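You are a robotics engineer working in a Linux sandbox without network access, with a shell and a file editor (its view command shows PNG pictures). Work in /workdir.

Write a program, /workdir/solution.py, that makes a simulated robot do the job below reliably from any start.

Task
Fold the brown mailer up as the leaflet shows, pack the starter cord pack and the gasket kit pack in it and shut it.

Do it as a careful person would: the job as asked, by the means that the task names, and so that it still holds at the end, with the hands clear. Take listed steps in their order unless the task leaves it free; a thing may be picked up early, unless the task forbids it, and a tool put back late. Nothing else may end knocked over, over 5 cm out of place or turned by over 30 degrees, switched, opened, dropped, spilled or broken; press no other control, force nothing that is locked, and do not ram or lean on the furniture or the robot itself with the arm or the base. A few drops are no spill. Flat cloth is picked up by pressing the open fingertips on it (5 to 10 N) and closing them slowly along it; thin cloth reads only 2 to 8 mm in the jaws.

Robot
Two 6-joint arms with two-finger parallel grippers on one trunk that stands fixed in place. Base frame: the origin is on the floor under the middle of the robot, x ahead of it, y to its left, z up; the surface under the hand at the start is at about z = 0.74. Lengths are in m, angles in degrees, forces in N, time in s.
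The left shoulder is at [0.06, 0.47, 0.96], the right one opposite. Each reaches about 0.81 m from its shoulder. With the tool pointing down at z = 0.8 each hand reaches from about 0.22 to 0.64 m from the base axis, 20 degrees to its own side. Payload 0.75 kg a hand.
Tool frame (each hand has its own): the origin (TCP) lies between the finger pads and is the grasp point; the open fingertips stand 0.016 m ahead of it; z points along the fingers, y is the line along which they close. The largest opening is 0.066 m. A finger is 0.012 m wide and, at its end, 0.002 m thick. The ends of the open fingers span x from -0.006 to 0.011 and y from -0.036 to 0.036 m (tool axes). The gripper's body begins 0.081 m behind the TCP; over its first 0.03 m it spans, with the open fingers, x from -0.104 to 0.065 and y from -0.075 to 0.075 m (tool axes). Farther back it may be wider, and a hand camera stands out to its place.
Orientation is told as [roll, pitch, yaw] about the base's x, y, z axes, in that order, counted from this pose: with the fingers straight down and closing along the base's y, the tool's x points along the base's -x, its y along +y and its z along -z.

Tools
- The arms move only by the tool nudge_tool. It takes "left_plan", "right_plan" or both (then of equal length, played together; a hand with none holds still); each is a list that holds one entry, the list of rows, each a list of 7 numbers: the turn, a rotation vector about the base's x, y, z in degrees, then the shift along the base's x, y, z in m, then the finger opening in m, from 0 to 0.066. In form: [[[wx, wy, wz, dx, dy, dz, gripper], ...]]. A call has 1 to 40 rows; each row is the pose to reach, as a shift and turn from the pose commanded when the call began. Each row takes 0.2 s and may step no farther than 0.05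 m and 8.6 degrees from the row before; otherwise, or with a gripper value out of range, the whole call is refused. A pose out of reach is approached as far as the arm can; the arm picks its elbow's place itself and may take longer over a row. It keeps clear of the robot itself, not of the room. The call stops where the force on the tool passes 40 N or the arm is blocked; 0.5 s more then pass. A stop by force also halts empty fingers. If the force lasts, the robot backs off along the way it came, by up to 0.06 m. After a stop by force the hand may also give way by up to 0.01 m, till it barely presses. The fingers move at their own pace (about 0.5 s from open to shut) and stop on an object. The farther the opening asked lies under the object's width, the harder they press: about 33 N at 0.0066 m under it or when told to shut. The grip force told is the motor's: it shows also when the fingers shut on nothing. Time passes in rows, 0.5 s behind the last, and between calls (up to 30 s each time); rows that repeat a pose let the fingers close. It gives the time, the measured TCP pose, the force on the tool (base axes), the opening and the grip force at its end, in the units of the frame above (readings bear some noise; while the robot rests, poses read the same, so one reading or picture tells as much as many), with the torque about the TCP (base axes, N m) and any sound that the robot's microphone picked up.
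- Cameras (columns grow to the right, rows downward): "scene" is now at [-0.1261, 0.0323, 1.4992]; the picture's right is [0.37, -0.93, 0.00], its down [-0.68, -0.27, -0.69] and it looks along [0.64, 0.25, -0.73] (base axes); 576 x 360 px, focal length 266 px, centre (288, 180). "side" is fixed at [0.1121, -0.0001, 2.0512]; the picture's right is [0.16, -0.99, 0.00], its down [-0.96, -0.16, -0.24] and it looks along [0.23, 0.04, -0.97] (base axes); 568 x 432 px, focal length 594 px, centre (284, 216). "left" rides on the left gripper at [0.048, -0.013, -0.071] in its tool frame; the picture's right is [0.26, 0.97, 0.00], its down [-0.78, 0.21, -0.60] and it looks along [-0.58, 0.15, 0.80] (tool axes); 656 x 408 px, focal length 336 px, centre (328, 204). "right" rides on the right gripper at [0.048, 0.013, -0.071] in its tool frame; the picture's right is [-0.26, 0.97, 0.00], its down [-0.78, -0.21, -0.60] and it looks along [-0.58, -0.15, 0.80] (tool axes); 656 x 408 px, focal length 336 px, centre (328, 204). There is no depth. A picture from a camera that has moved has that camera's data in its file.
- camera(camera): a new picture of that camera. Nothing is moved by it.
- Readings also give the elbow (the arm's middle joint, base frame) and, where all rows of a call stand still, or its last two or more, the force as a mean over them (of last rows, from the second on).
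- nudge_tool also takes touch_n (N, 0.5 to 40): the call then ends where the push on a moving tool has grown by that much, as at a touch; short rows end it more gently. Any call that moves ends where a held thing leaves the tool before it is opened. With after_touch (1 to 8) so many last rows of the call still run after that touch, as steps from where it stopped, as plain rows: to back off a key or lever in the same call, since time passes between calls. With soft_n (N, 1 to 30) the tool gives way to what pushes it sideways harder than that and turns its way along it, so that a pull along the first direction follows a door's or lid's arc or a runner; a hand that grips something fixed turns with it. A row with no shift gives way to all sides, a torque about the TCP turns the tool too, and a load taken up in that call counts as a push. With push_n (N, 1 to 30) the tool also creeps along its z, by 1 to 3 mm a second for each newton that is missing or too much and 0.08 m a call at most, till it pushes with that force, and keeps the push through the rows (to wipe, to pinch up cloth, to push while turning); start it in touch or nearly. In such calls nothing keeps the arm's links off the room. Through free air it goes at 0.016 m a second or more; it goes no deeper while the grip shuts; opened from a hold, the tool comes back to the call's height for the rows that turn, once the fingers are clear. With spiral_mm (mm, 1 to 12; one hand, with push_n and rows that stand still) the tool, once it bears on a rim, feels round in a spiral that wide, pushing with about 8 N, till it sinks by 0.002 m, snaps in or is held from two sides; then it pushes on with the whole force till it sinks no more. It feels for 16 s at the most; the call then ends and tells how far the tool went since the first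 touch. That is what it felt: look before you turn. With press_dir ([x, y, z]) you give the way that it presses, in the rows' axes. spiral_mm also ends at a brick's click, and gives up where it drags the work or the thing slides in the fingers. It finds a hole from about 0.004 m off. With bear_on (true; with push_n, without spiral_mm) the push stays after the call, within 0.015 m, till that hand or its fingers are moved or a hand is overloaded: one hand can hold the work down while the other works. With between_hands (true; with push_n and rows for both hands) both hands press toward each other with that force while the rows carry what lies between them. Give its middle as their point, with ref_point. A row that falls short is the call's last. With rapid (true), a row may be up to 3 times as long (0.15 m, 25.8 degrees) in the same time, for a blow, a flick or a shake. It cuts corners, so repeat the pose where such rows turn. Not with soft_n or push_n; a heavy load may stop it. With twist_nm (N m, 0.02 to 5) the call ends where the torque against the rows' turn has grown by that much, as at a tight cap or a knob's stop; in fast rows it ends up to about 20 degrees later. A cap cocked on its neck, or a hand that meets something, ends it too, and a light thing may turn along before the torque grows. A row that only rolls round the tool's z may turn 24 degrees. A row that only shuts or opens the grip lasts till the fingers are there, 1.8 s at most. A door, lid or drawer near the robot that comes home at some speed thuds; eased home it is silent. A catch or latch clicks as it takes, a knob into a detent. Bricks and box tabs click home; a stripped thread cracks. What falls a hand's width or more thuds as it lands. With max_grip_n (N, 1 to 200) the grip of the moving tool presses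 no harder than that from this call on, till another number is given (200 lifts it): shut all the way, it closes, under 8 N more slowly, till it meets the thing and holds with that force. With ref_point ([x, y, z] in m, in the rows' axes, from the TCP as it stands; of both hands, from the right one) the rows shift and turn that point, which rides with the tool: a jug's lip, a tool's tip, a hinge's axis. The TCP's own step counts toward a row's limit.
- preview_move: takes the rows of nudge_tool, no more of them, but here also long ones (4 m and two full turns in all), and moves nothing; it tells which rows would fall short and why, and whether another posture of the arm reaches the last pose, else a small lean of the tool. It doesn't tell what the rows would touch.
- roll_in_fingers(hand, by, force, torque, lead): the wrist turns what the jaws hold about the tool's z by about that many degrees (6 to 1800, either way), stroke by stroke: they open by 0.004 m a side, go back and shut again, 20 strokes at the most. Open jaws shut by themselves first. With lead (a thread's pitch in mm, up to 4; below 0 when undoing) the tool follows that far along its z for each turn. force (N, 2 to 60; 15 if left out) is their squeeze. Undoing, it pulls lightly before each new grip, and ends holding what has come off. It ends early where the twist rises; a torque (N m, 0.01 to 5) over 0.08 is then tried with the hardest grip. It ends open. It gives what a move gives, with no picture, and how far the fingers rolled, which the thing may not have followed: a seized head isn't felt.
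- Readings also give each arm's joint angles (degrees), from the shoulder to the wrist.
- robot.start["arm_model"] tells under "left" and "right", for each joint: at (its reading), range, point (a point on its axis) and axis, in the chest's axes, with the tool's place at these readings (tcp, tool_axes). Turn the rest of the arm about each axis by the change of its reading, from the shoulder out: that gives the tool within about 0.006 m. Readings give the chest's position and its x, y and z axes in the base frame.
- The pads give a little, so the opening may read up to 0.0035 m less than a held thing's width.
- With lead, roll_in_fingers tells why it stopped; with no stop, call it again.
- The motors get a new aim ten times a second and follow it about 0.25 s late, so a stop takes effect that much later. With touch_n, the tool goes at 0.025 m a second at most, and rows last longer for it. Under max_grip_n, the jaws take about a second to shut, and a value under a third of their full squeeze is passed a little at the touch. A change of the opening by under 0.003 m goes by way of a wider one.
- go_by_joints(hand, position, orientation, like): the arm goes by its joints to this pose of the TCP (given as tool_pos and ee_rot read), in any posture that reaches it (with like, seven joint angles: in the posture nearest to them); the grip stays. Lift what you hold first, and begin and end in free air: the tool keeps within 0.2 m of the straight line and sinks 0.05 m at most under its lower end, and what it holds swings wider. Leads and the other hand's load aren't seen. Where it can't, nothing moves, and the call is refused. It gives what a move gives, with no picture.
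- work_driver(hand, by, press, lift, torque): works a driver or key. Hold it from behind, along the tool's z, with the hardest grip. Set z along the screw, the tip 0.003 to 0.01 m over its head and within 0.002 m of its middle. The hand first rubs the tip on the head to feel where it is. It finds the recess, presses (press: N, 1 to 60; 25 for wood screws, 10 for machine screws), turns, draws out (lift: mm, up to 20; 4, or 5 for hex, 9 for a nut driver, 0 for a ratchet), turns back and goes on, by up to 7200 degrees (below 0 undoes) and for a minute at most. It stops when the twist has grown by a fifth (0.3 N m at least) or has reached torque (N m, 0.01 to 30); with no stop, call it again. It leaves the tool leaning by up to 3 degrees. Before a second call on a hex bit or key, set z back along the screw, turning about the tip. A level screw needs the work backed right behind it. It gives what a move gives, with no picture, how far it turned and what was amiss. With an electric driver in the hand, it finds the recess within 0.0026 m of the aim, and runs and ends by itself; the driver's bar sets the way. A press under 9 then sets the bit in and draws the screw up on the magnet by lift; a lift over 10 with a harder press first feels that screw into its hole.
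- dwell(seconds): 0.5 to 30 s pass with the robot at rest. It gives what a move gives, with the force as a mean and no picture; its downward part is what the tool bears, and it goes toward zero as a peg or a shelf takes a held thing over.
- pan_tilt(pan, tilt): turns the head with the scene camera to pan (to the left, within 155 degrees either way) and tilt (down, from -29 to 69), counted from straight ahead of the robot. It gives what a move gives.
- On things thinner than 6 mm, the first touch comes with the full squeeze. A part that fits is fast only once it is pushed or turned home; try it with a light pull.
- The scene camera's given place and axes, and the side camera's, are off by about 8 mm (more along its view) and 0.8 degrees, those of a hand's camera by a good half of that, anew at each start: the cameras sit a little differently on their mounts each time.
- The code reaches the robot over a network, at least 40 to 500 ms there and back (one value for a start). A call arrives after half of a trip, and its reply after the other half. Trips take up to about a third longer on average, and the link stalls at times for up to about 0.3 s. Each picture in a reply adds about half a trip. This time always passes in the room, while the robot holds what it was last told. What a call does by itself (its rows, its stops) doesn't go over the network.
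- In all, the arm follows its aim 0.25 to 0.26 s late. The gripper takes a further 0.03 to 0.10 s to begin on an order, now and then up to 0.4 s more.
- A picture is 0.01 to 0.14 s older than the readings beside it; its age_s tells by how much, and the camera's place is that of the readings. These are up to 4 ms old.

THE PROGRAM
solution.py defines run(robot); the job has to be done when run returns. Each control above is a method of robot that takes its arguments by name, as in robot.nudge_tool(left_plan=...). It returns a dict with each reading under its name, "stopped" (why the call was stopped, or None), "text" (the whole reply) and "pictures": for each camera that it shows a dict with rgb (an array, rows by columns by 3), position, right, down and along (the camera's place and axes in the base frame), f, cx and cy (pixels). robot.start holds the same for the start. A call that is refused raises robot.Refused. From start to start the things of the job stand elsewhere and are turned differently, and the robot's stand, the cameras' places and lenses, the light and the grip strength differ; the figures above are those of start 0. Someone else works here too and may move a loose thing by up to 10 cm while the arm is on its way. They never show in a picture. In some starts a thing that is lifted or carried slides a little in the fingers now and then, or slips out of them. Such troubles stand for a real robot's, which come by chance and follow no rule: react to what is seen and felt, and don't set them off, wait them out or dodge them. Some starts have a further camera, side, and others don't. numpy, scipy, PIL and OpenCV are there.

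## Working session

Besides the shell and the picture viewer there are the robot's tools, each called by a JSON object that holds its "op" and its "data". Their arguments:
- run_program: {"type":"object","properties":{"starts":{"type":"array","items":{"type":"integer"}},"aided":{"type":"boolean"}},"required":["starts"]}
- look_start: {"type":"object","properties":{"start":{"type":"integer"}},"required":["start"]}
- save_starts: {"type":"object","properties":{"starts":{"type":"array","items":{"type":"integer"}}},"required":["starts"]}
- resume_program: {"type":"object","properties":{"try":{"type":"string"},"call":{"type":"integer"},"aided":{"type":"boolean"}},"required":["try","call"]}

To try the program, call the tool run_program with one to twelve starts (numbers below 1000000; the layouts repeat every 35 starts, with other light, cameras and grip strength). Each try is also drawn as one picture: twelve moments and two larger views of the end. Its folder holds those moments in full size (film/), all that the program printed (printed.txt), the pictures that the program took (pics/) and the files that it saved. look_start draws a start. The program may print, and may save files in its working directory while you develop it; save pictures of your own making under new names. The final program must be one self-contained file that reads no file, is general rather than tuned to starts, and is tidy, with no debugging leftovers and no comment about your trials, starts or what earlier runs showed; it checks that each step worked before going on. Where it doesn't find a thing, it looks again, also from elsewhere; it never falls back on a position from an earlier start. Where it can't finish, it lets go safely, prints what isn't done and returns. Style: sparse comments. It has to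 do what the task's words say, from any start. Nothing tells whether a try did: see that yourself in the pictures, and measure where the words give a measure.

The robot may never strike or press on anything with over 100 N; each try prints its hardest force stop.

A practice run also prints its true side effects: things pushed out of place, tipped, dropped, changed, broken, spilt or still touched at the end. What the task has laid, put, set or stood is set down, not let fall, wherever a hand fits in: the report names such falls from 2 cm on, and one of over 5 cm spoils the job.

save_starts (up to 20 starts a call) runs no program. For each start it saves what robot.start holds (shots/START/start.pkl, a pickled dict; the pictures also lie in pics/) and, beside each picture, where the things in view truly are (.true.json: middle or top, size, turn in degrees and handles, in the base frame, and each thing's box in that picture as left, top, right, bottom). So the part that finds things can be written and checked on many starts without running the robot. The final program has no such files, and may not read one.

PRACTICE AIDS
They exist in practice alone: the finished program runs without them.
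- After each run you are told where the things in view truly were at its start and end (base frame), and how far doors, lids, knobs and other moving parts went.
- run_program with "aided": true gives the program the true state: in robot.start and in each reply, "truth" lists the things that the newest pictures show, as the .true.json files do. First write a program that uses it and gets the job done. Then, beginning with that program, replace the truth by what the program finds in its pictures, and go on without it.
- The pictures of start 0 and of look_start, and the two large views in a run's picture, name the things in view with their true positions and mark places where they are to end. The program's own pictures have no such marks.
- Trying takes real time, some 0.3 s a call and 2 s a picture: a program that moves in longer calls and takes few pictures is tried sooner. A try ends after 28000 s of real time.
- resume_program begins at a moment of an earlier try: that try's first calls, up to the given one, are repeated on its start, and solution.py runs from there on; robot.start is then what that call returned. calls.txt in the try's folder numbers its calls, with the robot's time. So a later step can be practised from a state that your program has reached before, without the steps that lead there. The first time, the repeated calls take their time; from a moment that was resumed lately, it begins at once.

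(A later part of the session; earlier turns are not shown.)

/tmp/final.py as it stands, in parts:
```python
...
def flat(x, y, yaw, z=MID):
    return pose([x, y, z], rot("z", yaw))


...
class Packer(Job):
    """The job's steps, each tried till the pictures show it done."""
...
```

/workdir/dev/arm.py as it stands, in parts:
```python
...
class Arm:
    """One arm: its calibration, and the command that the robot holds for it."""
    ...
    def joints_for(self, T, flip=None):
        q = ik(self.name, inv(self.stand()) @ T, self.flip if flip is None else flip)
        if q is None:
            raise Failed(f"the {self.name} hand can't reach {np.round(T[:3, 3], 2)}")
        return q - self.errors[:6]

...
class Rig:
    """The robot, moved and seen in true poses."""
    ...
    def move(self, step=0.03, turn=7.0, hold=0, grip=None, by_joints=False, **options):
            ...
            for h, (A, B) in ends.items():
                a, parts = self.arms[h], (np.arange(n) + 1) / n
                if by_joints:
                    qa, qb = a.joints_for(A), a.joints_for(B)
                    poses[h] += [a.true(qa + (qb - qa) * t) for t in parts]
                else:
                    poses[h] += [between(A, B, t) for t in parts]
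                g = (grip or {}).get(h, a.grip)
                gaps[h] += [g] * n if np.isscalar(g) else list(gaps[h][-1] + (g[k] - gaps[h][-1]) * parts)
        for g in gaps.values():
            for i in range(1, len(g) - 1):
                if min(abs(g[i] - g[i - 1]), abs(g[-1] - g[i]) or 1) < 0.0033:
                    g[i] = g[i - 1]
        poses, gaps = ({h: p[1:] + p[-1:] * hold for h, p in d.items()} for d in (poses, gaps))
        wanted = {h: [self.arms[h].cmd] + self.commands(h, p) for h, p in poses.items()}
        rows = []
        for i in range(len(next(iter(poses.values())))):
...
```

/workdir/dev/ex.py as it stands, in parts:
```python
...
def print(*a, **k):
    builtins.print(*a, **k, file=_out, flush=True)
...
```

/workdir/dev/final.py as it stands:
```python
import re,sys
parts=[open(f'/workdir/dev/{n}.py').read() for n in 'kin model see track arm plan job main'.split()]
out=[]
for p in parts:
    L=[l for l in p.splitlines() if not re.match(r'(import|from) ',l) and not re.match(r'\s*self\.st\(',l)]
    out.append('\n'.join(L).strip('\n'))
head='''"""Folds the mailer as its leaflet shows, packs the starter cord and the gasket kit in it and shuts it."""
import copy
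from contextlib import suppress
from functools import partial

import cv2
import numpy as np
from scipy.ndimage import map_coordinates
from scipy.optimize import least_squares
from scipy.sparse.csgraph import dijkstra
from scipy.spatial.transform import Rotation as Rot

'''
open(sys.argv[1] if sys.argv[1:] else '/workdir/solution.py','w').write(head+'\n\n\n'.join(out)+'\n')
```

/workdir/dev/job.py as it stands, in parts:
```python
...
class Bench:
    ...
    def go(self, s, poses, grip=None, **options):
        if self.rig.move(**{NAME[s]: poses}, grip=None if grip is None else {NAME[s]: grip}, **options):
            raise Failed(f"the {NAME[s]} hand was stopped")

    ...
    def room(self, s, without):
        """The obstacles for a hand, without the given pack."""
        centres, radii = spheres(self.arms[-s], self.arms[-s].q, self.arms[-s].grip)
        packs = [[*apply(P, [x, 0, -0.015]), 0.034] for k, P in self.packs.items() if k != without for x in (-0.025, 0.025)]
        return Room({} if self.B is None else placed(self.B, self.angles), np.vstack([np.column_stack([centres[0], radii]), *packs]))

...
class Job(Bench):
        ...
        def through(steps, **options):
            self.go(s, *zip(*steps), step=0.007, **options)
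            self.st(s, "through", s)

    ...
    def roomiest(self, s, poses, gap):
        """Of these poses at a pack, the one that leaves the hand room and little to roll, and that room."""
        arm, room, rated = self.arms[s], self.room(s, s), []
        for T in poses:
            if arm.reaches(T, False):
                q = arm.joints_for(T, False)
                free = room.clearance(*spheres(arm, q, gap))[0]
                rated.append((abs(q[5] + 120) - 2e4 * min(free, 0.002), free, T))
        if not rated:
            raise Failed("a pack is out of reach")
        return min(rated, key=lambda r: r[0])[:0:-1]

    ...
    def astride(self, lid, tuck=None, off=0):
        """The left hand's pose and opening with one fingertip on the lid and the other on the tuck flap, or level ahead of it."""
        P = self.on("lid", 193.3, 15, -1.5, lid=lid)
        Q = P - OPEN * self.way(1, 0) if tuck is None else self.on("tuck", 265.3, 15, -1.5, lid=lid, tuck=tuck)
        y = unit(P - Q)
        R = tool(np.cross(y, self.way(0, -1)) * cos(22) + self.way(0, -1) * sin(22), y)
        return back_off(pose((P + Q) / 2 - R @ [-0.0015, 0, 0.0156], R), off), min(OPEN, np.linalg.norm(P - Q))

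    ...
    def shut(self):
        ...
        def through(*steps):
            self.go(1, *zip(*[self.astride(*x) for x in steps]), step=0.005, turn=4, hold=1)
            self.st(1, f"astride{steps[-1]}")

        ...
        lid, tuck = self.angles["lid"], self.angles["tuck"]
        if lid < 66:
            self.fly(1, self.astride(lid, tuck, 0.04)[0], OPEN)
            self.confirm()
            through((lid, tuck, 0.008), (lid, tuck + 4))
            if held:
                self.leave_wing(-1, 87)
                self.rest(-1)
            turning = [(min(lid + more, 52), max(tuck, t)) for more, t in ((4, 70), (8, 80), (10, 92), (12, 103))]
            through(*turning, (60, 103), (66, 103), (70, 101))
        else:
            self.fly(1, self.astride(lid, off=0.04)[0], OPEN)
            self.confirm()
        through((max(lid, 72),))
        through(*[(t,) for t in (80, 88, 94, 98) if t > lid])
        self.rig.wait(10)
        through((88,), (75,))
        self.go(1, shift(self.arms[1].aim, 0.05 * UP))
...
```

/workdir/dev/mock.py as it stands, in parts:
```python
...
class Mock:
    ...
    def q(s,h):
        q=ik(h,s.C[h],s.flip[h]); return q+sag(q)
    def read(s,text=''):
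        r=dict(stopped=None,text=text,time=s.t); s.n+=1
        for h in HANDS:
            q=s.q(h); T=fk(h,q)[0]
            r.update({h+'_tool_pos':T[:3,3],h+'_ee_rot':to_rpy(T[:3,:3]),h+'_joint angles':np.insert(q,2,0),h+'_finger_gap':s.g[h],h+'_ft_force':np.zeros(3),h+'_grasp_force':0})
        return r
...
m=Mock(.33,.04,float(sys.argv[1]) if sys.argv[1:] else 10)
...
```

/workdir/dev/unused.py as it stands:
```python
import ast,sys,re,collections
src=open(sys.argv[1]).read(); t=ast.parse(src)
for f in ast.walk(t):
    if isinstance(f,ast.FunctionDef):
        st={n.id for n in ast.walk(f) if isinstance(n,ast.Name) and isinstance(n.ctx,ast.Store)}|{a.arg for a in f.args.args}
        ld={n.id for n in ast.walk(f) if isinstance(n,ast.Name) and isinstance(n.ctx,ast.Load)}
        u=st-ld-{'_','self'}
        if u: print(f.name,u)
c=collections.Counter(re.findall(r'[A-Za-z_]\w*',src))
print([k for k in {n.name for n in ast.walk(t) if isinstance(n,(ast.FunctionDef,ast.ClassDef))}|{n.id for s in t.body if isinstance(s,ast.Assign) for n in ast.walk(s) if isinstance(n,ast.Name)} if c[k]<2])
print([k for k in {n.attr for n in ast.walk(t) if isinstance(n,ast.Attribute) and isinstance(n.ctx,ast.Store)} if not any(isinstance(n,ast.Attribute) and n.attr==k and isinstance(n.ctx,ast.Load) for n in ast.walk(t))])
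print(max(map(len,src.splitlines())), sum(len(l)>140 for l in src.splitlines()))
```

```bash
cd /workdir/dev; sed -n 206,221p arm.py; python3 - <<'E'
import re
j=open('job.py').read()
a='''((4, 70), (8, 80), (10, 92), (12, 103))]
            through(*turning, (60, 103), (66, 103), (70, 101))'''
b='''((4, 70), (8, 80), (10, 92), (12, 104))]
            through(*turning, (60, 104), (66, 104), (70, 104))'''
assert a in j; j=j.replace(a,b)
a='rated.append((abs(q[5] + 120) - 2e4 * min(free, 0.002), free, T))'
b='rated.append((abs(q[5] + 120) + 150 * (abs(q[5]) > 166) - 2e4 * min(free, 0.002), free, T))'
assert a in j; j=j.replace(a,b)
a='the one that leaves the hand room and little to roll, and that room.'
b='the one that leaves the hand room, little to roll and the wrist off its stop, and that room.'
assert a in j; j=j.replace(a,b)
open('job.py','w').write(j)
s=open('arm.py').read()
a='list(gaps[h][-1] + (g[k] - gaps[h][-1]) * parts)'
b='list(np.round(gaps[h][-1] + (g[k] - gaps[h][-1]) * parts, 6))'
assert a in s; open('arm.py','w').write(s.replace(a,b))
E
python3 final.py; cat > t99.py <<'E'
import sys,importlib.util,pickle,numpy as np
for f in ('/workdir/keep/final_095.py','/workdir/solution.py'):
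    sp=importlib.util.spec_from_file_location('m',f); m=importlib.util.module_from_spec(sp); sp.loader.exec_module(m)
    for lid,tuck in ((39.5,59),(36,55),(42,64)):
        rig=m.Rig.__new__(m.Rig); rig.arms={h:m.Arm(h) for h in m.HANDS}
        j=m.Packer(rig); j.B=m.flat(0.394,0,0); j.angles=dict.fromkeys(m.HINGES,0)|dict(back=88)
        a=rig.arms['left']; a.aim=a.cmd=j.astride(lid,tuck+4)[0]; a.q=a.joints_for(a.aim); a.grip=j.astride(lid,tuck+4)[1]
        rig.send=lambda rows,o: print([round(float(r['left'][2])*1000,4) for r in rows])
        t=103 if '095' in f else 104
        st=[(min(lid+k,52),max(tuck,x)) for k,x in ((4,70),(8,80),(10,92),(12,t))]+[(60,t),(66,t),(70,101 if t==103 else t)]
        j.go(1,*zip(*[j.astride(*x) for x in st]),step=0.005,turn=4,hold=1)
E
python3 t99.py; grep -n "self.go(.*\], \[\|zip(\*" job.py | cut -c1-170; python3 unused.py ../solution.py; OMP_NUM_THREADS=1 timeout 300 python3 mock.py | tail -3; diff ../keep/final_095.py ../solution.py; md5sum ../solution.py
```

```text
    def send(self, rows, options):
        plans = {}
        for h in rows[0]:
            C = self.arms[h].cmd
            plans[h + "_plan"] = [[[*np.degrees(Rot.from_matrix(T[:3, :3] @ C[:3, :3].T).as_rotvec()).tolist(),
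                                    *(T[:3, 3] - C[:3, 3]).tolist(), float(np.clip(g, 0, OPEN))] for T, _, g in (r[h] for r in rows)]]
        reply = self.note(self.robot.nudge_tool(**plans, **options))
        stopped = reply["stopped"] or next((line for line in reply["text"].splitlines() if "out of reach" in line), None)
        for h, a in self.arms.items():
            if h in rows[0]:
                a.cmd, a.aim, a.grip = (fk(h, a.q - sag(a.q))[0], a.at, rows[-1][h][2]) if stopped else rows[-1][h]
        if stopped:
            for h, a in self.arms.items():
                a.unsure = not self.command(h, a.cmd)
        return stopped

[62.9576, 62.9576, 59.4943, 59.4943, 59.4943, 54.6285, 54.6285, 54.6285, 54.6285, 54.6285, 54.6285, 54.6285, 54.6285, 54.6285, 54.6285, 54.6285, 48.1125, 48.1125]
[64.1429, 64.1429, 60.6997, 60.6997, 60.6997, 57.0836, 57.0836, 52.1734, 52.1734, 52.1734, 52.1734, 52.1734, 52.1734, 52.1734, 52.1734, 52.1734, 52.1734, 52.1734, 52.1734, 48.1125, 48.1125]
[61.3683, 61.3683, 61.3683, 61.3683, 57.0836, 57.0836, 52.1734, 52.1734, 52.1734, 52.1734, 52.1734, 52.1734, 52.1734, 52.1734, 52.1734, 52.1734, 48.1125, 48.1125]
[62.9576, 62.9576, 59.495, 59.495, 59.495, 54.629, 54.629, 54.629, 46.692, 46.692, 46.692, 46.692, 46.692, 46.692, 46.692, 46.692, 46.692, 46.692]
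[64.1429, 64.1429, 60.7, 60.7, 60.7, 57.084, 57.084, 52.173, 52.173, 46.692, 46.692, 46.692, 46.692, 46.692, 46.692, 46.692, 46.692, 46.692, 46.692, 46.692, 46.692]
[61.3683, 61.3683, 61.3683, 61.3683, 57.084, 57.084, 52.173, 52.173, 46.692, 46.692, 46.692, 46.692, 46.692, 46.692, 46.692, 46.692, 46.692, 46.692]
309:        self.go(s, [H], [0], step=0.006, hold=3)
425:            self.go(s, *zip(*steps), step=0.007, **options)
469:        poses, gaps = zip(*steps, (self.astride_side(s, 3, 18, 0.032), 0.032), (self.astride_side(s, -3, 11, 0.026), 0.026))
685:            self.go(1, *zip(*[self.astride(*x) for x in steps]), step=0.005, turn=4, hold=1)
['run']
[]
164 13
The mailer is folded, packed and shut.
mock 691 calls 1079 s sim, 63 s real
734c734
<                 gaps[h] += [g] * n if np.isscalar(g) else list(gaps[h][-1] + (g[k] - gaps[h][-1]) * parts)
---
>                 gaps[h] += [g] * n if np.isscalar(g) else list(np.round(gaps[h][-1] + (g[k] - gaps[h][-1]) * parts, 6))
1334c1334
<         """Of these poses at a pack, the one that leaves the hand room and little to roll, and that room."""
---
>         """Of these poses at a pack, the one that leaves the hand room, little to roll and the wrist off its stop, and that room."""
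1340c1340
<                 rated.append((abs(q[5] + 120) - 2e4 * min(free, 0.002), free, T))
---
>                 rated.append((abs(q[5] + 120) + 150 * (abs(q[5]) > 166) - 2e4 * min(free, 0.002), free, T))
1514,1515c1514,1515
<             turning = [(min(lid + more, 52), max(tuck, t)) for more, t in ((4, 70), (8, 80), (10, 92), (12, 103))]
<             through(*turning, (60, 103), (66, 103), (70, 101))
---
>             turning = [(min(lid + more, 52), max(tuck, t)) for more, t in ((4, 70), (8, 80), (10, 92), (12, 104))]
>             through(*turning, (60, 104), (66, 104), (70, 104))
45d4b0fc91e78b8b48a5ca42aa2aba34  ../solution.py
```

```bash
cd /workdir; cp solution.py keep/final_098.py; mkdir -p keep/dev_098; cp dev/{kin,model,see,track,arm,plan,job,main,dev}.py keep/dev_098/
```

```text
(no output)
```

{"op": "run_program", "data": {"starts": [24500,24503,24505,24508,24510,24516,24519,24522,24525,24528,24532,24534]}}

```text
start 24500: the program ran to its end; ended at 1047 s after 570 calls; force stops 1, the hardest at 40 N; side effects: none; picture: runs/098_start24500/film.png
truly, at the start (base frame, m): brown mailer middle [0.335, -0.009, 0.741], turned -92.0 degrees; starter cord pack middle [0.386, 0.282, 0.749], turned 69.0 degrees; brown mailer inside top [0.339, -0.009, 0.743], turned -92.0 degrees; gasket kit pack middle [0.473, -0.213, 0.749], turned 4.0 degrees; brown mailer right wall top middle [0.33, -0.169, 0.741], turned to 0.0 degrees (shut 90.0, open 0.0); brown mailer right inner wall middle [0.329, -0.203, 0.741], turned to 0.0 degrees (shut 90.0, open 0.0); brown mailer right outer wall middle [0.331, -0.134, 0.741], turned to -0.0 degrees (shut 90.0, open 0.0); brown mailer right back ear middle [0.418, -0.127, 0.741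], turned to 0.0 degrees (shut 90.0, open 0.0); brown mailer right front ear middle [0.245, -0.121, 0.741], turned to -0.0 degrees (shut 90.0, open 0.0); brown mailer right lid wing middle [0.507, -0.12, 0.741], turned to 0.0 degrees (shut 90.0, open 0.0); brown mailer left inner wall middle [0.341, 0.185, 0.741], turned to 0.0 degrees (shut 90.0, open 0.0); brown mailer back wall middle [0.423, -0.012, 0.741], turned to -0.0 degrees (shut 90.0, open 0.0); brown mailer left wall top middle [0.34, 0.151, 0.741], turned to 0.0 degrees (shut 90.0, open 0.0); brown mailer left outer wall middle [0.339, 0.116, 0.741], turned to -0.0 degrees (shut 90.0, open 0.0); brown mailer left back ear middle [0.425, 0.103, 0.741], turned to 0.0 degrees (shut 90.0, open 0.0); brown mailer front wall middle [0.247, -0.006, 0.741], turned to 0.0 degrees (shut 90.0, open 0.0)
truly, at the end (base frame, m): brown mailer middle [0.397, 0.0, 0.741], turned -90.0 degrees; starter cord pack middle [0.4, 0.035, 0.752], turned 0.0 degrees; brown mailer inside top [0.401, 0.0, 0.743], turned -90.0 degrees; gasket kit pack middle [0.403, -0.031, 0.752], turned 0.0 degrees; brown mailer right wall top middle [0.397, -0.09, 0.805], turned to 80.4 degrees (shut 90.0, open 0.0); brown mailer left wall top middle [0.396, 0.09, 0.805], turned to 81.0 degrees (shut 90.0, open 0.0); brown mailer right front ear middle [0.363, -0.091, 0.773], turned to 89.5 degrees (shut 90.0, open 0.0); brown mailer left front ear middle [0.362, 0.09, 0.773], turned to 89.5 degrees (shut 90.0, open 0.0); brown mailer left outer wall middle [0.396, 0.093, 0.773], turned to 89.6 degrees (shut 90.0, open 0.0); brown mailer right outer wall middle [0.397, -0.094, 0.773], turned to 89.6 degrees (shut 90.0, open 0.0); brown mailer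 left lid wing middle [0.398, 0.082, 0.779], turned to 89.0 degrees (shut 90.0, open 0.0); brown mailer right lid wing middle [0.4, -0.083, 0.779], turned to 89.0 degrees (shut 90.0, open 0.0); brown mailer right inner wall middle [0.397, -0.087, 0.775], turned to 98.9 degrees (shut 90.0, open 0.0); brown mailer left inner wall middle [0.396, 0.086, 0.775], turned to 98.3 degrees (shut 90.0, open 0.0); brown mailer left back ear middle [0.427, 0.09, 0.772], turned to 89.5 degrees (shut 90.0, open 0.0); brown mailer lid middle [0.398, 0.0, 0.802], turned to 92.5 degrees (shut 90.0, open 0.0)
truly, parts that move: brown mailer right wall top turns from 90 (shut) to 0 (open) degrees: 0 at the start, -0.3 to 97.8 on the way, 80.4 at the end; brown mailer right inner wall turns from 90 (shut) to 0 (open) degrees: 0 at the start, 0 to 112.1 on the way, 98.9 at the end; brown mailer right outer wall turns from 90 (shut) to 0 (open) degrees: -0 at the start, -0 to 90.4 on the way, 89.6 at the end; brown mailer right back ear turns from 90 (shut) to 0 (open) degrees: 0 at the start, -28.2 to 153.3 on the way, 89.5 at the end; brown mailer right front ear turns from 90 (shut) to 0 (open) degrees: -0 at the start, -20.8 to 151.1 on the way, 89.5 at the end; brown mailer right lid wing turns from 90 (shut) to 0 (open) degrees: 0 at the start, 0 to 97 on the way, 89 at the end; brown mailer left inner wall turns from 90 (shut) to 0 (open) degrees: 0 at the start, 0 to 112.9 on the way, 98.3 at the end; brown mailer back wall turns from 90 (shut) to 0 (open) degrees: -0 at the start, -0 to 148.2 on the way, 89.9 at the end
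Trying again: the fingers missed the pack
Trying again: the left hand was stopped
The mailer is folded, packed and shut.

start 24503: the program ran to its end; ended at 1005 s after 523 calls; force stops 0; side effects: none; picture: runs/098_start24503/film.png
truly, at the start (base frame, m): brown mailer middle [0.321, 0.088, 0.741], turned -70.0 degrees; starter cord pack middle [0.416, 0.424, 0.749], turned 105.0 degrees; brown mailer inside top [0.325, 0.089, 0.743], turned -70.0 degrees; gasket kit pack middle [0.343, -0.353, 0.749], turned -139.0 degrees; brown mailer right outer wall middle [0.364, -0.029, 0.741], turned to -0.0 degrees (shut 90.0, open 0.0); brown mailer right wall top middle [0.376, -0.062, 0.741], turned to 0.0 degrees (shut 90.0, open 0.0); brown mailer right inner wall middle [0.388, -0.094, 0.741], turned to 0.0 degrees (shut 90.0, open 0.0); brown mailer right front ear middle [0.28, -0.05, 0.741], turned to -0.0 degrees (shut 90.0, open 0.0); brown mailer right back ear middle [0.442, 0.01, 0.741], turned to 0.0 degrees (shut 90.0, open 0.0); brown mailer left lid wing middle [0.448, 0.247, 0.741], turned to 0.0 degrees (shut 90.0, open 0.0); brown mailer front wall middle [0.239, 0.058, 0.741], turned to 0.0 degrees (shut 90.0, open 0.0); brown mailer back wall middle [0.404, 0.119, 0.741], turned to -0.0 degrees (shut 90.0, open 0.0); brown mailer left back ear middle [0.362, 0.226, 0.741], turned to 0.0 degrees (shut 90.0, open 0.0); brown mailer right lid wing middle [0.521, 0.05, 0.741], turned to 0.0 degrees (shut 90.0, open 0.0); brown mailer left inner wall middle [0.253, 0.27, 0.741], turned to 0.0 degrees (shut 90.0, open 0.0); brown mailer left wall top middle [0.265, 0.238, 0.741], turned to 0.0 degrees (shut 90.0,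 open 0.0)
truly, at the end (base frame, m): brown mailer middle [0.394, 0.001, 0.741], turned -92.0 degrees; starter cord pack middle [0.398, 0.033, 0.752], turned -1.0 degrees; gasket kit pack middle [0.399, -0.033, 0.752], turned -1.0 degrees; brown mailer left wall top middle [0.397, 0.091, 0.805], turned to 80.0 degrees (shut 90.0, open 0.0); brown mailer right wall top middle [0.392, -0.09, 0.805], turned to 79.2 degrees (shut 90.0, open 0.0); brown mailer left front ear middle [0.362, 0.092, 0.774], turned to 89.5 degrees (shut 90.0, open 0.0); brown mailer left outer wall middle [0.397, 0.094, 0.773], turned to 89.6 degrees (shut 90.0, open 0.0); brown mailer left lid wing middle [0.398, 0.083, 0.779], turned to 89.0 degrees (shut 90.0, open 0.0); brown mailer left inner wall middle [0.397, 0.087, 0.775], turned to 99.2 degrees (shut 90.0, open 0.0); brown mailer right front ear middle [0.357, -0.089, 0.774], turned to 89.5 degrees (shut 90.0, open 0.0); brown mailer right outer wall middle [0.392, -0.093, 0.773], turned to 89.6 degrees (shut 90.0, open 0.0); brown mailer right lid wing middle [0.394, -0.082, 0.779], turned to 89.0 degrees (shut 90.0, open 0.0); brown mailer right inner wall middle [0.392, -0.086, 0.775], turned to 100.0 degrees (shut 90.0, open 0.0); brown mailer left back ear middle [0.428, 0.09, 0.771], turned to 89.5 degrees (shut 90.0, open 0.0); brown mailer lid middle [0.395, 0.001, 0.802], turned to 92.0 degrees (shut 90.0, open 0.0); brown mailer front wall middle [0.334, 0.002, 0.772], turned to 83.2 degrees (shut 90.0, open 0.0)
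truly, parts that move: brown mailer right outer wall turns from 90 (shut) to 0 (open) degrees: -0 at the start, -0.1 to 90.2 on the way, 89.6 at the end; brown mailer right wall top turns from 90 (shut) to 0 (open) degrees: 0 at the start, -1.4 to 89.4 on the way, 79.2 at the end; brown mailer right inner wall turns from 90 (shut) to 0 (open) degrees: 0 at the start, -0.2 to 110.5 on the way, 100 at the end; brown mailer right front ear turns from 90 (shut) to 0 (open) degrees: -0 at the start, -26.1 to 150.9 on the way, 89.5 at the end; brown mailer right back ear turns from 90 (shut) to 0 (open) degrees: 0 at the start, -22.2 to 155.4 on the way, 89.5 at the end; brown mailer left lid wing turns from 90 (shut) to 0 (open) degrees: 0 at the start, 0 to 98.4 on the way, 89 at the end; brown mailer front wall turns from 90 (shut) to 0 (open) degrees: 0 at the start, 0 to 145.2 on the way, 83.2 at the end; brown mailer back wall turns from 90 (shut) to 0 (open) degrees: -0 at the start, -0 to 147.6 on the way, 90.4 at the end
The mailer is folded, packed and shut.

start 24505: the program ran to its end; ended at 1013 s after 558 calls; force stops 1, the hardest at 40 N; side effects: none; picture: runs/098_start24505/film.png
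truly, at the start (base frame, m): brown mailer middle [0.342, 0.07, 0.741], turned -118.0 degrees; starter cord pack middle [0.516, 0.373, 0.749], turned -113.0 degrees; brown mailer inside top [0.346, 0.068, 0.743], turned -118.0 degrees; gasket kit pack middle [0.533, -0.25, 0.749], turned 72.0 degrees; brown mailer right back ear middle [0.365, -0.072, 0.741], turned to 0.0 degrees (shut 90.0, open 0.0); brown mailer right outer wall middle [0.284, -0.041, 0.741], turned to -0.0 degrees (shut 90.0, open 0.0); brown mailer right wall top middle [0.268, -0.072, 0.741], turned to 0.0 degrees (shut 90.0, open 0.0); brown mailer right inner wall middle [0.252, -0.102, 0.741], turned to 0.0 degrees (shut 90.0, open 0.0); brown mailer left front ear middle [0.319, 0.212, 0.741], turned to -0.0 degrees (shut 90.0, open 0.0); brown mailer right lid wing middle [0.448, -0.105, 0.741], turned to 0.0 degrees (shut 90.0, open 0.0); brown mailer left outer wall middle [0.401, 0.18, 0.741], turned to -0.0 degrees (shut 90.0, open 0.0); brown mailer left wall top middle [0.417, 0.211, 0.741], turned to 0.0 degrees (shut 90.0, open 0.0); brown mailer left inner wall middle [0.433, 0.242, 0.741], turned to 0.0 degrees (shut 90.0, open 0.0); brown mailer back wall middle [0.42, 0.029, 0.741], turned to -0.0 degrees (shut 90.0, open 0.0); brown mailer right front ear middle [0.212, 0.009, 0.741], turned to -0.0 degrees (shut 90.0, open 0.0); brown mailer front wall middle [0.265, 0.111, 0.741], turned to 0.0 degrees (shut 90.0, open 0.0)
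truly, at the end (base frame, m): brown mailer middle [0.39, 0.013, 0.741], turned -92.0 degrees; starter cord pack middle [0.391, 0.046, 0.752], turned -1.0 degrees; brown mailer inside top [0.394, 0.013, 0.743], turned -92.0 degrees; gasket kit pack middle [0.394, -0.02, 0.752], turned 178.0 degrees; brown mailer left wall top middle [0.392, 0.103, 0.805], turned to 80.2 degrees (shut 90.0, open 0.0); brown mailer right wall top middle [0.387, -0.077, 0.805], turned to 80.1 degrees (shut 90.0, open 0.0); brown mailer left front ear middle [0.358, 0.104, 0.774], turned to 89.5 degrees (shut 90.0, open 0.0); brown mailer left outer wall middle [0.392, 0.106, 0.773], turned to 89.6 degrees (shut 90.0, open 0.0); brown mailer left lid wing middle [0.395, 0.095, 0.779], turned to 89.0 degrees (shut 90.0, open 0.0); brown mailer left inner wall middle [0.392, 0.099, 0.775], turned to 99.1 degrees (shut 90.0, open 0.0); brown mailer left back ear middle [0.424, 0.102, 0.772], turned to 89.5 degrees (shut 90.0, open 0.0); brown mailer right outer wall middle [0.387, -0.08, 0.773], turned to 89.6 degrees (shut 90.0, open 0.0); brown mailer right front ear middle [0.353, -0.076, 0.774], turned to 89.5 degrees (shut 90.0, open 0.0); brown mailer right lid wing middle [0.391, -0.069, 0.779], turned to 89.0 degrees (shut 90.0, open 0.0); brown mailer right inner wall middle [0.387, -0.073, 0.775], turned to 99.2 degrees (shut 90.0, open 0.0); brown mailer right back ear middle [0.419, -0.078, 0.772], turned to 89.5 degrees (shut 90.0, open 0.0)
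truly, parts that move: brown mailer right back ear turns from 90 (shut) to 0 (open) degrees: 0 at the start, -28.1 to 155.2 on the way, 89.5 at the end; brown mailer right outer wall turns from 90 (shut) to 0 (open) degrees: -0 at the start, -0.3 to 90 on the way, 89.6 at the end; brown mailer right wall top turns from 90 (shut) to 0 (open) degrees: 0 at the start, 0 to 97.9 on the way, 80.1 at the end; brown mailer right inner wall turns from 90 (shut) to 0 (open) degrees: 0 at the start, 0 to 109.7 on the way, 99.2 at the end; brown mailer left front ear turns from 90 (shut) to 0 (open) degrees: -0 at the start, -26.2 to 151.9 on the way, 89.5 at the end; brown mailer right lid wing turns from 90 (shut) to 0 (open) degrees: 0 at the start, 0 to 100.4 on the way, 89 at the end; brown mailer left outer wall turns from 90 (shut) to 0 (open) degrees: -0 at the start, -0 to 90.1 on the way, 89.6 at the end; brown mailer left wall top turns from 90 (shut) to 0 (open) degrees: 0 at the start, -1.2 to 98.7 on the way, 80.2 at the end
Trying again: the left hand was stopped
The mailer is folded, packed and shut.

start 24508: the program ran to its end; ended at 1243 s after 554 calls; force stops 1, the hardest at 49 N; side effects: none; picture: runs/098_start24508/film.png
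truly, at the start (base frame, m): brown mailer middle [0.357, 0.003, 0.741], turned -51.0 degrees; starter cord pack middle [0.529, 0.333, 0.749], turned -154.0 degrees; brown mailer inside top [0.36, 0.006, 0.743], turned -51.0 degrees; gasket kit pack middle [0.384, -0.287, 0.749], turned -1.0 degrees; brown mailer front wall middle [0.288, -0.051, 0.741], turned to 0.0 degrees (shut 90.0, open 0.0); brown mailer left back ear middle [0.353, 0.147, 0.741], turned to 0.0 degrees (shut 90.0, open 0.0); brown mailer right front ear middle [0.361, -0.141, 0.741], turned to -0.0 degrees (shut 90.0, open 0.0); brown mailer left wall top middle [0.257, 0.128, 0.741], turned to 0.0 degrees (shut 90.0, open 0.0); brown mailer left inner wall middle [0.235, 0.155, 0.741], turned to 0.0 degrees (shut 90.0, open 0.0); brown mailer left outer wall middle [0.279, 0.101, 0.741], turned to -0.0 degrees (shut 90.0, open 0.0); brown mailer left lid wing middle [0.427, 0.195, 0.741], turned to 0.0 degrees (shut 90.0, open 0.0); brown mailer left front ear middle [0.217, 0.039, 0.741], turned to -0.0 degrees (shut 90.0, open 0.0); brown mailer right outer wall middle [0.435, -0.094, 0.741], turned to -0.0 degrees (shut 90.0, open 0.0); brown mailer back wall middle [0.426, 0.058, 0.741], turned to -0.0 degrees (shut 90.0, open 0.0); brown mailer right wall top middle [0.457, -0.121, 0.741], turned to 0.0 degrees (shut 90.0, open 0.0); brown mailer lid middle [0.493, 0.112, 0.741], turned to -0.0 degrees (shut 90.0, open 0.0)
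truly, at the end (base frame, m): brown mailer middle [0.395, 0.003, 0.741], turned -92.0 degrees; starter cord pack middle [0.399, 0.035, 0.752], turned 179.0 degrees; brown mailer inside top [0.399, 0.003, 0.743], turned -92.0 degrees; gasket kit pack middle [0.401, -0.03, 0.752], turned -1.0 degrees; brown mailer left wall top middle [0.398, 0.093, 0.805], turned to 80.2 degrees (shut 90.0, open 0.0); brown mailer right wall top middle [0.393, -0.087, 0.805], turned to 79.0 degrees (shut 90.0, open 0.0); brown mailer left front ear middle [0.363, 0.094, 0.774], turned to 89.5 degrees (shut 90.0, open 0.0); brown mailer left outer wall middle [0.398, 0.096, 0.773], turned to 89.6 degrees (shut 90.0, open 0.0); brown mailer left lid wing middle [0.402, 0.085, 0.779], turned to 89.0 degrees (shut 90.0, open 0.0); brown mailer left inner wall middle [0.398, 0.089, 0.775], turned to 99.0 degrees (shut 90.0, open 0.0); brown mailer right front ear middle [0.358, -0.086, 0.774], turned to 89.5 degrees (shut 90.0, open 0.0); brown mailer right outer wall middle [0.393, -0.091, 0.773], turned to 89.6 degrees (shut 90.0, open 0.0); brown mailer right lid wing middle [0.397, -0.08, 0.779], turned to 89.0 degrees (shut 90.0, open 0.0); brown mailer right inner wall middle [0.393, -0.084, 0.775], turned to 100.2 degrees (shut 90.0, open 0.0); brown mailer left back ear middle [0.43, 0.092, 0.772], turned to 89.5 degrees (shut 90.0, open 0.0); brown mailer right back ear middle [0.425, -0.088, 0.772], turned to 89.5 degrees (shut 90.0, open 0.0)
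truly, parts that move: brown mailer front wall turns from 90 (shut) to 0 (open) degrees: 0 at the start, 0 to 145.1 on the way, 84.5 at the end; brown mailer left back ear turns from 90 (shut) to 0 (open) degrees: 0 at the start, -25.2 to 156.1 on the way, 89.5 at the end; brown mailer right front ear turns from 90 (shut) to 0 (open) degrees: -0 at the start, -25.4 to 151.8 on the way, 89.5 at the end; brown mailer left wall top turns from 90 (shut) to 0 (open) degrees: 0 at the start, 0 to 97.1 on the way, 80.2 at the end; brown mailer left inner wall turns from 90 (shut) to 0 (open) degrees: 0 at the start, 0 to 110.4 on the way, 99 at the end; brown mailer left outer wall turns from 90 (shut) to 0 (open) degrees: -0 at the start, -0.1 to 90.4 on the way, 89.6 at the end; brown mailer left lid wing turns from 90 (shut) to 0 (open) degrees: 0 at the start, -0.5 to 95.2 on the way, 89 at the end; brown mailer left front ear turns from 90 (shut) to 0 (open) degrees: -0 at the start, -19.7 to 154.4 on the way, 89.5 at the end
Trying again: the side didn't roll over
The mailer is folded, packed and shut.

start 24510: the program ran to its end; ended at 1137 s after 601 calls; force stops 0; side effects: none; picture: runs/098_start24510/film.png
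truly, at the start (base frame, m): brown mailer middle [0.358, 0.099, 0.741], turned -89.0 degrees; starter cord pack middle [0.381, 0.411, 0.749], turned 150.0 degrees; brown mailer inside top [0.362, 0.099, 0.743], turned -89.0 degrees; gasket kit pack middle [0.405, -0.231, 0.749], turned -14.0 degrees; brown mailer left inner wall middle [0.353, 0.293, 0.741], turned to 0.0 degrees (shut 90.0, open 0.0); brown mailer left wall top middle [0.354, 0.258, 0.741], turned to 0.0 degrees (shut 90.0, open 0.0); brown mailer right wall top middle [0.362, -0.061, 0.741], turned to 0.0 degrees (shut 90.0, open 0.0); brown mailer right inner wall middle [0.363, -0.096, 0.741], turned to 0.0 degrees (shut 90.0, open 0.0); brown mailer right outer wall middle [0.361, -0.026, 0.741], turned to -0.0 degrees (shut 90.0, open 0.0); brown mailer left outer wall middle [0.355, 0.224, 0.741], turned to -0.0 degrees (shut 90.0, open 0.0); brown mailer left back ear middle [0.442, 0.216, 0.741], turned to 0.0 degrees (shut 90.0, open 0.0); brown mailer right front ear middle [0.274, -0.018, 0.741], turned to -0.0 degrees (shut 90.0, open 0.0); brown mailer right back ear middle [0.447, -0.014, 0.741], turned to 0.0 degrees (shut 90.0, open 0.0); brown mailer left front ear middle [0.269, 0.211, 0.741], turned to -0.0 degrees (shut 90.0, open 0.0); brown mailer left lid wing middle [0.53, 0.208, 0.741], turned to 0.0 degrees (shut 90.0, open 0.0); brown mailer front wall middle [0.27, 0.096, 0.741], turned to 0.0 degrees (shut 90.0, open 0.0)
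truly, at the end (base frame, m): brown mailer middle [0.406, -0.002, 0.741], turned -94.0 degrees; starter cord pack middle [0.412, 0.031, 0.752], turned -7.0 degrees; brown mailer inside top [0.41, -0.002, 0.743], turned -94.0 degrees; gasket kit pack middle [0.409, -0.037, 0.752], turned -4.0 degrees; brown mailer right wall top middle [0.399, -0.092, 0.805], turned to 80.7 degrees (shut 90.0, open 0.0); brown mailer left wall top middle [0.413, 0.088, 0.805], turned to 80.3 degrees (shut 90.0, open 0.0); brown mailer right lid wing middle [0.395, -0.084, 0.803], turned to 88.5 degrees (shut 90.0, open 0.0); brown mailer left lid wing middle [0.408, 0.081, 0.803], turned to 88.5 degrees (shut 90.0, open 0.0); brown mailer right outer wall middle [0.399, -0.095, 0.773], turned to 89.6 degrees (shut 90.0, open 0.0); brown mailer right front ear middle [0.366, -0.089, 0.773], turned to 89.5 degrees (shut 90.0, open 0.0); brown mailer left front ear middle [0.38, 0.091, 0.773], turned to 89.5 degrees (shut 90.0, open 0.0); brown mailer right inner wall middle [0.4, -0.088, 0.775], turned to 98.5 degrees (shut 90.0, open 0.0); brown mailer left outer wall middle [0.414, 0.092, 0.773], turned to 89.6 degrees (shut 90.0, open 0.0); brown mailer right back ear middle [0.43, -0.094, 0.771], turned to 89.5 degrees (shut 90.0, open 0.0); brown mailer left inner wall middle [0.413, 0.085, 0.775], turned to 99.0 degrees (shut 90.0, open 0.0); brown mailer left back ear middle [0.444, 0.086, 0.771], turned to 89.5 degrees (shut 90.0, open 0.0)
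truly, parts that move: brown mailer left inner wall turns from 90 (shut) to 0 (open) degrees: 0 at the start, -0.1 to 110.7 on the way, 99 at the end; brown mailer left wall top turns from 90 (shut) to 0 (open) degrees: 0 at the start, -0.3 to 97.6 on the way, 80.3 at the end; brown mailer right wall top turns from 90 (shut) to 0 (open) degrees: 0 at the start, -0.1 to 97.8 on the way, 80.7 at the end; brown mailer right inner wall turns from 90 (shut) to 0 (open) degrees: 0 at the start, -0.2 to 110.6 on the way, 98.5 at the end; brown mailer right outer wall turns from 90 (shut) to 0 (open) degrees: -0 at the start, -0 to 90.2 on the way, 89.6 at the end; brown mailer left outer wall turns from 90 (shut) to 0 (open) degrees: -0 at the start, -0.1 to 90.4 on the way, 89.6 at the end; brown mailer left back ear turns from 90 (shut) to 0 (open) degrees: 0 at the start, -26.9 to 154.9 on the way, 89.5 at the end; brown mailer right front ear turns from 90 (shut) to 0 (open) degrees: -0 at the start, -25.5 to 152.3 on the way, 89.5 at the end
Stopped: several tries had no effect. Not done: shut the lid.

start 24516: the program ran to its end; ended at 984 s after 545 calls; force stops 0; side effects: none; picture: runs/098_start24516/film.png
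truly, at the start (base frame, m): brown mailer middle [0.29, 0.015, 0.741], turned -68.0 degrees; starter cord pack middle [0.433, 0.294, 0.749], turned 45.0 degrees; brown mailer inside top [0.293, 0.017, 0.743], turned -68.0 degrees; gasket kit pack middle [0.417, -0.266, 0.749], turned -83.0 degrees; brown mailer left lid wing middle [0.413, 0.177, 0.741], turned to 0.0 degrees (shut 90.0, open 0.0); brown mailer left back ear middle [0.328, 0.154, 0.741], turned to 0.0 degrees (shut 90.0, open 0.0); brown mailer lid middle [0.452, 0.079, 0.741], turned to -0.0 degrees (shut 90.0, open 0.0); brown mailer back wall middle [0.372, 0.048, 0.741], turned to -0.0 degrees (shut 90.0, open 0.0); brown mailer left outer wall middle [0.244, 0.131, 0.741], turned to -0.0 degrees (shut 90.0, open 0.0); brown mailer left wall top middle [0.231, 0.164, 0.741], turned to 0.0 degrees (shut 90.0, open 0.0); brown mailer tuck flap middle [0.529, 0.11, 0.741], turned to -0.0 degrees (shut 90.0, open 0.0); brown mailer left inner wall middle [0.218, 0.195, 0.741], turned to 0.0 degrees (shut 90.0, open 0.0); brown mailer right lid wing middle [0.491, -0.018, 0.741], turned to 0.0 degrees (shut 90.0, open 0.0); brown mailer right back ear middle [0.413, -0.06, 0.741], turned to 0.0 degrees (shut 90.0, open 0.0); brown mailer left front ear middle [0.167, 0.09, 0.741], turned to -0.0 degrees (shut 90.0, open 0.0); brown mailer right front ear middle [0.252, -0.124, 0.741], turned to -0.0 degrees (shut 90.0, open 0.0)
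truly, at the end (base frame, m): brown mailer middle [0.395, -0.004, 0.741], turned -91.0 degrees; starter cord pack middle [0.399, 0.03, 0.752], turned -1.0 degrees; brown mailer inside top [0.399, -0.004, 0.743], turned -91.0 degrees; gasket kit pack middle [0.4, -0.035, 0.752], turned -1.0 degrees; brown mailer right wall top middle [0.393, -0.094, 0.805], turned to 80.0 degrees (shut 90.0, open 0.0); brown mailer left wall top middle [0.396, 0.086, 0.805], turned to 80.0 degrees (shut 90.0, open 0.0); brown mailer right front ear middle [0.36, -0.093, 0.773], turned to 89.5 degrees (shut 90.0, open 0.0); brown mailer right outer wall middle [0.393, -0.097, 0.773], turned to 89.6 degrees (shut 90.0, open 0.0); brown mailer right lid wing middle [0.396, -0.086, 0.779], turned to 89.0 degrees (shut 90.0, open 0.0); brown mailer right inner wall middle [0.393, -0.09, 0.775], turned to 99.2 degrees (shut 90.0, open 0.0); brown mailer left front ear middle [0.362, 0.087, 0.773], turned to 89.5 degrees (shut 90.0, open 0.0); brown mailer left outer wall middle [0.396, 0.09, 0.773], turned to 89.6 degrees (shut 90.0, open 0.0); brown mailer right back ear middle [0.425, -0.094, 0.772], turned to 89.5 degrees (shut 90.0, open 0.0); brown mailer left lid wing middle [0.398, 0.079, 0.779], turned to 89.0 degrees (shut 90.0, open 0.0); brown mailer left inner wall middle [0.396, 0.083, 0.775], turned to 99.2 degrees (shut 90.0, open 0.0); brown mailer left back ear middle [0.428, 0.086, 0.772], turned to 89.5 degrees (shut 90.0, open 0.0)
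truly, parts that move: brown mailer left lid wing turns from 90 (shut) to 0 (open) degrees: 0 at the start, -0.2 to 97.6 on the way, 89 at the end; brown mailer left back ear turns from 90 (shut) to 0 (open) degrees: 0 at the start, -27.7 to 155.5 on the way, 89.5 at the end; brown mailer lid turns from 90 (shut) to 0 (open) degrees: -0 at the start, -1 to 92.9 on the way, 92.8 at the end; brown mailer back wall turns from 90 (shut) to 0 (open) degrees: -0 at the start, -0 to 147.4 on the way, 89.6 at the end; brown mailer left outer wall turns from 90 (shut) to 0 (open) degrees: -0 at the start, -0 to 90.4 on the way, 89.6 at the end; brown mailer left wall top turns from 90 (shut) to 0 (open) degrees: 0 at the start, -0.3 to 97.4 on the way, 80 at the end; brown mailer tuck flap turns from 90 (shut) to 0 (open) degrees: -0 at the start, -0 to 103.7 on the way, 86.5 at the end; brown mailer left inner wall turns from 90 (shut) to 0 (open) degrees: 0 at the start, 0 to 108.9 on the way, 99.2 at the end
The mailer is folded, packed and shut.

start 24519: the program ran to its end; ended at 1180 s after 557 calls; force stops 1, the hardest at 40 N; side effects: none; picture: runs/098_start24519/film.png
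truly, at the start (base frame, m): brown mailer middle [0.349, -0.063, 0.741], turned -99.0 degrees; starter cord pack middle [0.568, 0.306, 0.749], turned -143.0 degrees; brown mailer inside top [0.353, -0.064, 0.743], turned -99.0 degrees; gasket kit pack middle [0.432, -0.317, 0.749], turned 100.0 degrees; brown mailer right back ear middle [0.415, -0.191, 0.741], turned to 0.0 degrees (shut 90.0, open 0.0); brown mailer right wall top middle [0.323, -0.221, 0.741], turned to 0.0 degrees (shut 90.0, open 0.0); brown mailer right inner wall middle [0.317, -0.255, 0.741], turned to 0.0 degrees (shut 90.0, open 0.0); brown mailer right lid wing middle [0.504, -0.196, 0.741], turned to 0.0 degrees (shut 90.0, open 0.0); brown mailer right outer wall middle [0.328, -0.186, 0.741], turned to -0.0 degrees (shut 90.0, open 0.0); brown mailer back wall middle [0.436, -0.078, 0.741], turned to -0.0 degrees (shut 90.0, open 0.0); brown mailer lid middle [0.521, -0.092, 0.741], turned to -0.0 degrees (shut 90.0, open 0.0); brown mailer right front ear middle [0.244, -0.162, 0.741], turned to -0.0 degrees (shut 90.0, open 0.0); brown mailer left front ear middle [0.282, 0.064, 0.741], turned to -0.0 degrees (shut 90.0, open 0.0); brown mailer left outer wall middle [0.369, 0.06, 0.741], turned to -0.0 degrees (shut 90.0, open 0.0); brown mailer left wall top middle [0.375, 0.095, 0.741], turned to 0.0 degrees (shut 90.0, open 0.0); brown mailer left inner wall middle [0.381, 0.128, 0.741], turned to 0.0 degrees (shut 90.0, open 0.0)
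truly, at the end (base frame, m): brown mailer middle [0.407, 0.002, 0.741], turned -94.0 degrees; starter cord pack middle [0.415, 0.036, 0.752], turned -5.0 degrees; brown mailer inside top [0.411, 0.001, 0.743], turned -94.0 degrees; gasket kit pack middle [0.41, -0.031, 0.752], turned 176.0 degrees; brown mailer right wall top middle [0.401, -0.088, 0.805], turned to 80.3 degrees (shut 90.0, open 0.0); brown mailer left wall top middle [0.413, 0.092, 0.805], turned to 81.1 degrees (shut 90.0, open 0.0); brown mailer right lid wing middle [0.397, -0.08, 0.804], turned to 88.5 degrees (shut 90.0, open 0.0); brown mailer left lid wing middle [0.408, 0.084, 0.804], turned to 88.5 degrees (shut 90.0, open 0.0); brown mailer right outer wall middle [0.401, -0.092, 0.773], turned to 89.6 degrees (shut 90.0, open 0.0); brown mailer left front ear middle [0.381, 0.094, 0.773], turned to 89.5 degrees (shut 90.0, open 0.0); brown mailer right front ear middle [0.368, -0.086, 0.773], turned to 89.5 degrees (shut 90.0, open 0.0); brown mailer right inner wall middle [0.401, -0.085, 0.775], turned to 98.9 degrees (shut 90.0, open 0.0); brown mailer left outer wall middle [0.413, 0.095, 0.773], turned to 89.6 degrees (shut 90.0, open 0.0); brown mailer left inner wall middle [0.413, 0.088, 0.775], turned to 98.2 degrees (shut 90.0, open 0.0); brown mailer left back ear middle [0.444, 0.09, 0.771], turned to 89.5 degrees (shut 90.0, open 0.0); brown mailer tuck flap middle [0.333, 0.007, 0.839], turned to 35.6 degrees (shut 90.0, open 0.0)
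truly, parts that move: brown mailer right back ear turns from 90 (shut) to 0 (open) degrees: 0 at the start, -26.9 to 155.4 on the way, 89.5 at the end; brown mailer right wall top turns from 90 (shut) to 0 (open) degrees: 0 at the start, 0 to 97.8 on the way, 80.3 at the end; brown mailer right inner wall turns from 90 (shut) to 0 (open) degrees: 0 at the start, 0 to 109.1 on the way, 98.9 at the end; brown mailer right lid wing turns from 90 (shut) to 0 (open) degrees: 0 at the start, 0 to 94.6 on the way, 88.5 at the end; brown mailer right outer wall turns from 90 (shut) to 0 (open) degrees: -0 at the start, -0.2 to 90.4 on the way, 89.6 at the end; brown mailer back wall turns from 90 (shut) to 0 (open) degrees: -0 at the start, -0 to 146.9 on the way, 91.2 at the end; brown mailer lid turns from 90 (shut) to 0 (open) degrees: -0 at the start, -0.8 to 87.1 on the way, 66.8 at the end; brown mailer right front ear turns from 90 (shut) to 0 (open) degrees: -0 at the start, -18.5 to 149.9 on the way, 89.5 at the end
The mailer is folded, packed and shut.

start 24522: the program ran to its end; ended at 1204 s after 552 calls; force stops 2, the hardest at 40 N; side effects: none; picture: runs/098_start24522/film.png
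truly, at the start (base frame, m): brown mailer middle [0.376, -0.048, 0.741], turned -110.0 degrees; starter cord pack middle [0.449, 0.302, 0.749], turned 96.0 degrees; brown mailer inside top [0.38, -0.05, 0.743], turned -110.0 degrees; gasket kit pack middle [0.574, -0.337, 0.749], turned 15.0 degrees; brown mailer left front ear middle [0.335, 0.09, 0.741], turned to -0.0 degrees (shut 90.0, open 0.0); brown mailer left outer wall middle [0.42, 0.069, 0.741], turned to -0.0 degrees (shut 90.0, open 0.0); brown mailer left wall top middle [0.432, 0.102, 0.741], turned to 0.0 degrees (shut 90.0, open 0.0); brown mailer left inner wall middle [0.444, 0.134, 0.741], turned to 0.0 degrees (shut 90.0, open 0.0); brown mailer front wall middle [0.294, -0.018, 0.741], turned to 0.0 degrees (shut 90.0, open 0.0); brown mailer left back ear middle [0.497, 0.029, 0.741], turned to 0.0 degrees (shut 90.0, open 0.0); brown mailer back wall middle [0.459, -0.079, 0.741], turned to -0.0 degrees (shut 90.0, open 0.0); brown mailer right front ear middle [0.255, -0.126, 0.741], turned to -0.0 degrees (shut 90.0, open 0.0); brown mailer left lid wing middle [0.577, -0.01, 0.741], turned to 0.0 degrees (shut 90.0, open 0.0); brown mailer right outer wall middle [0.332, -0.165, 0.741], turned to -0.0 degrees (shut 90.0, open 0.0); brown mailer lid middle [0.54, -0.109, 0.741], turned to -0.0 degrees (shut 90.0, open 0.0); brown mailer right back ear middle [0.417, -0.186, 0.741], turned to 0.0 degrees (shut 90.0, open 0.0)
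truly, at the end (base frame, m): brown mailer middle [0.398, 0.003, 0.741], turned -88.0 degrees; starter cord pack middle [0.401, 0.038, 0.752], turned 2.0 degrees; brown mailer inside top [0.402, 0.003, 0.743], turned -88.0 degrees; gasket kit pack middle [0.405, -0.03, 0.752], turned 2.0 degrees; brown mailer left wall top middle [0.394, 0.093, 0.805], turned to 81.2 degrees (shut 90.0, open 0.0); brown mailer right wall top middle [0.401, -0.088, 0.805], turned to 80.5 degrees (shut 90.0, open 0.0); brown mailer right front ear middle [0.367, -0.089, 0.774], turned to 89.5 degrees (shut 90.0, open 0.0); brown mailer left front ear middle [0.36, 0.091, 0.774], turned to 89.5 degrees (shut 90.0, open 0.0); brown mailer left outer wall middle [0.394, 0.096, 0.773], turned to 89.6 degrees (shut 90.0, open 0.0); brown mailer right outer wall middle [0.401, -0.091, 0.773], turned to 89.6 degrees (shut 90.0, open 0.0); brown mailer left lid wing middle [0.397, 0.085, 0.779], turned to 89.0 degrees (shut 90.0, open 0.0); brown mailer right lid wing middle [0.403, -0.08, 0.779], turned to 89.0 degrees (shut 90.0, open 0.0); brown mailer left inner wall middle [0.394, 0.089, 0.775], turned to 98.1 degrees (shut 90.0, open 0.0); brown mailer right inner wall middle [0.401, -0.084, 0.775], turned to 98.7 degrees (shut 90.0, open 0.0); brown mailer left back ear middle [0.426, 0.094, 0.772], turned to 89.5 degrees (shut 90.0, open 0.0); brown mailer right back ear middle [0.433, -0.086, 0.772], turned to 89.5 degrees (shut 90.0, open 0.0)
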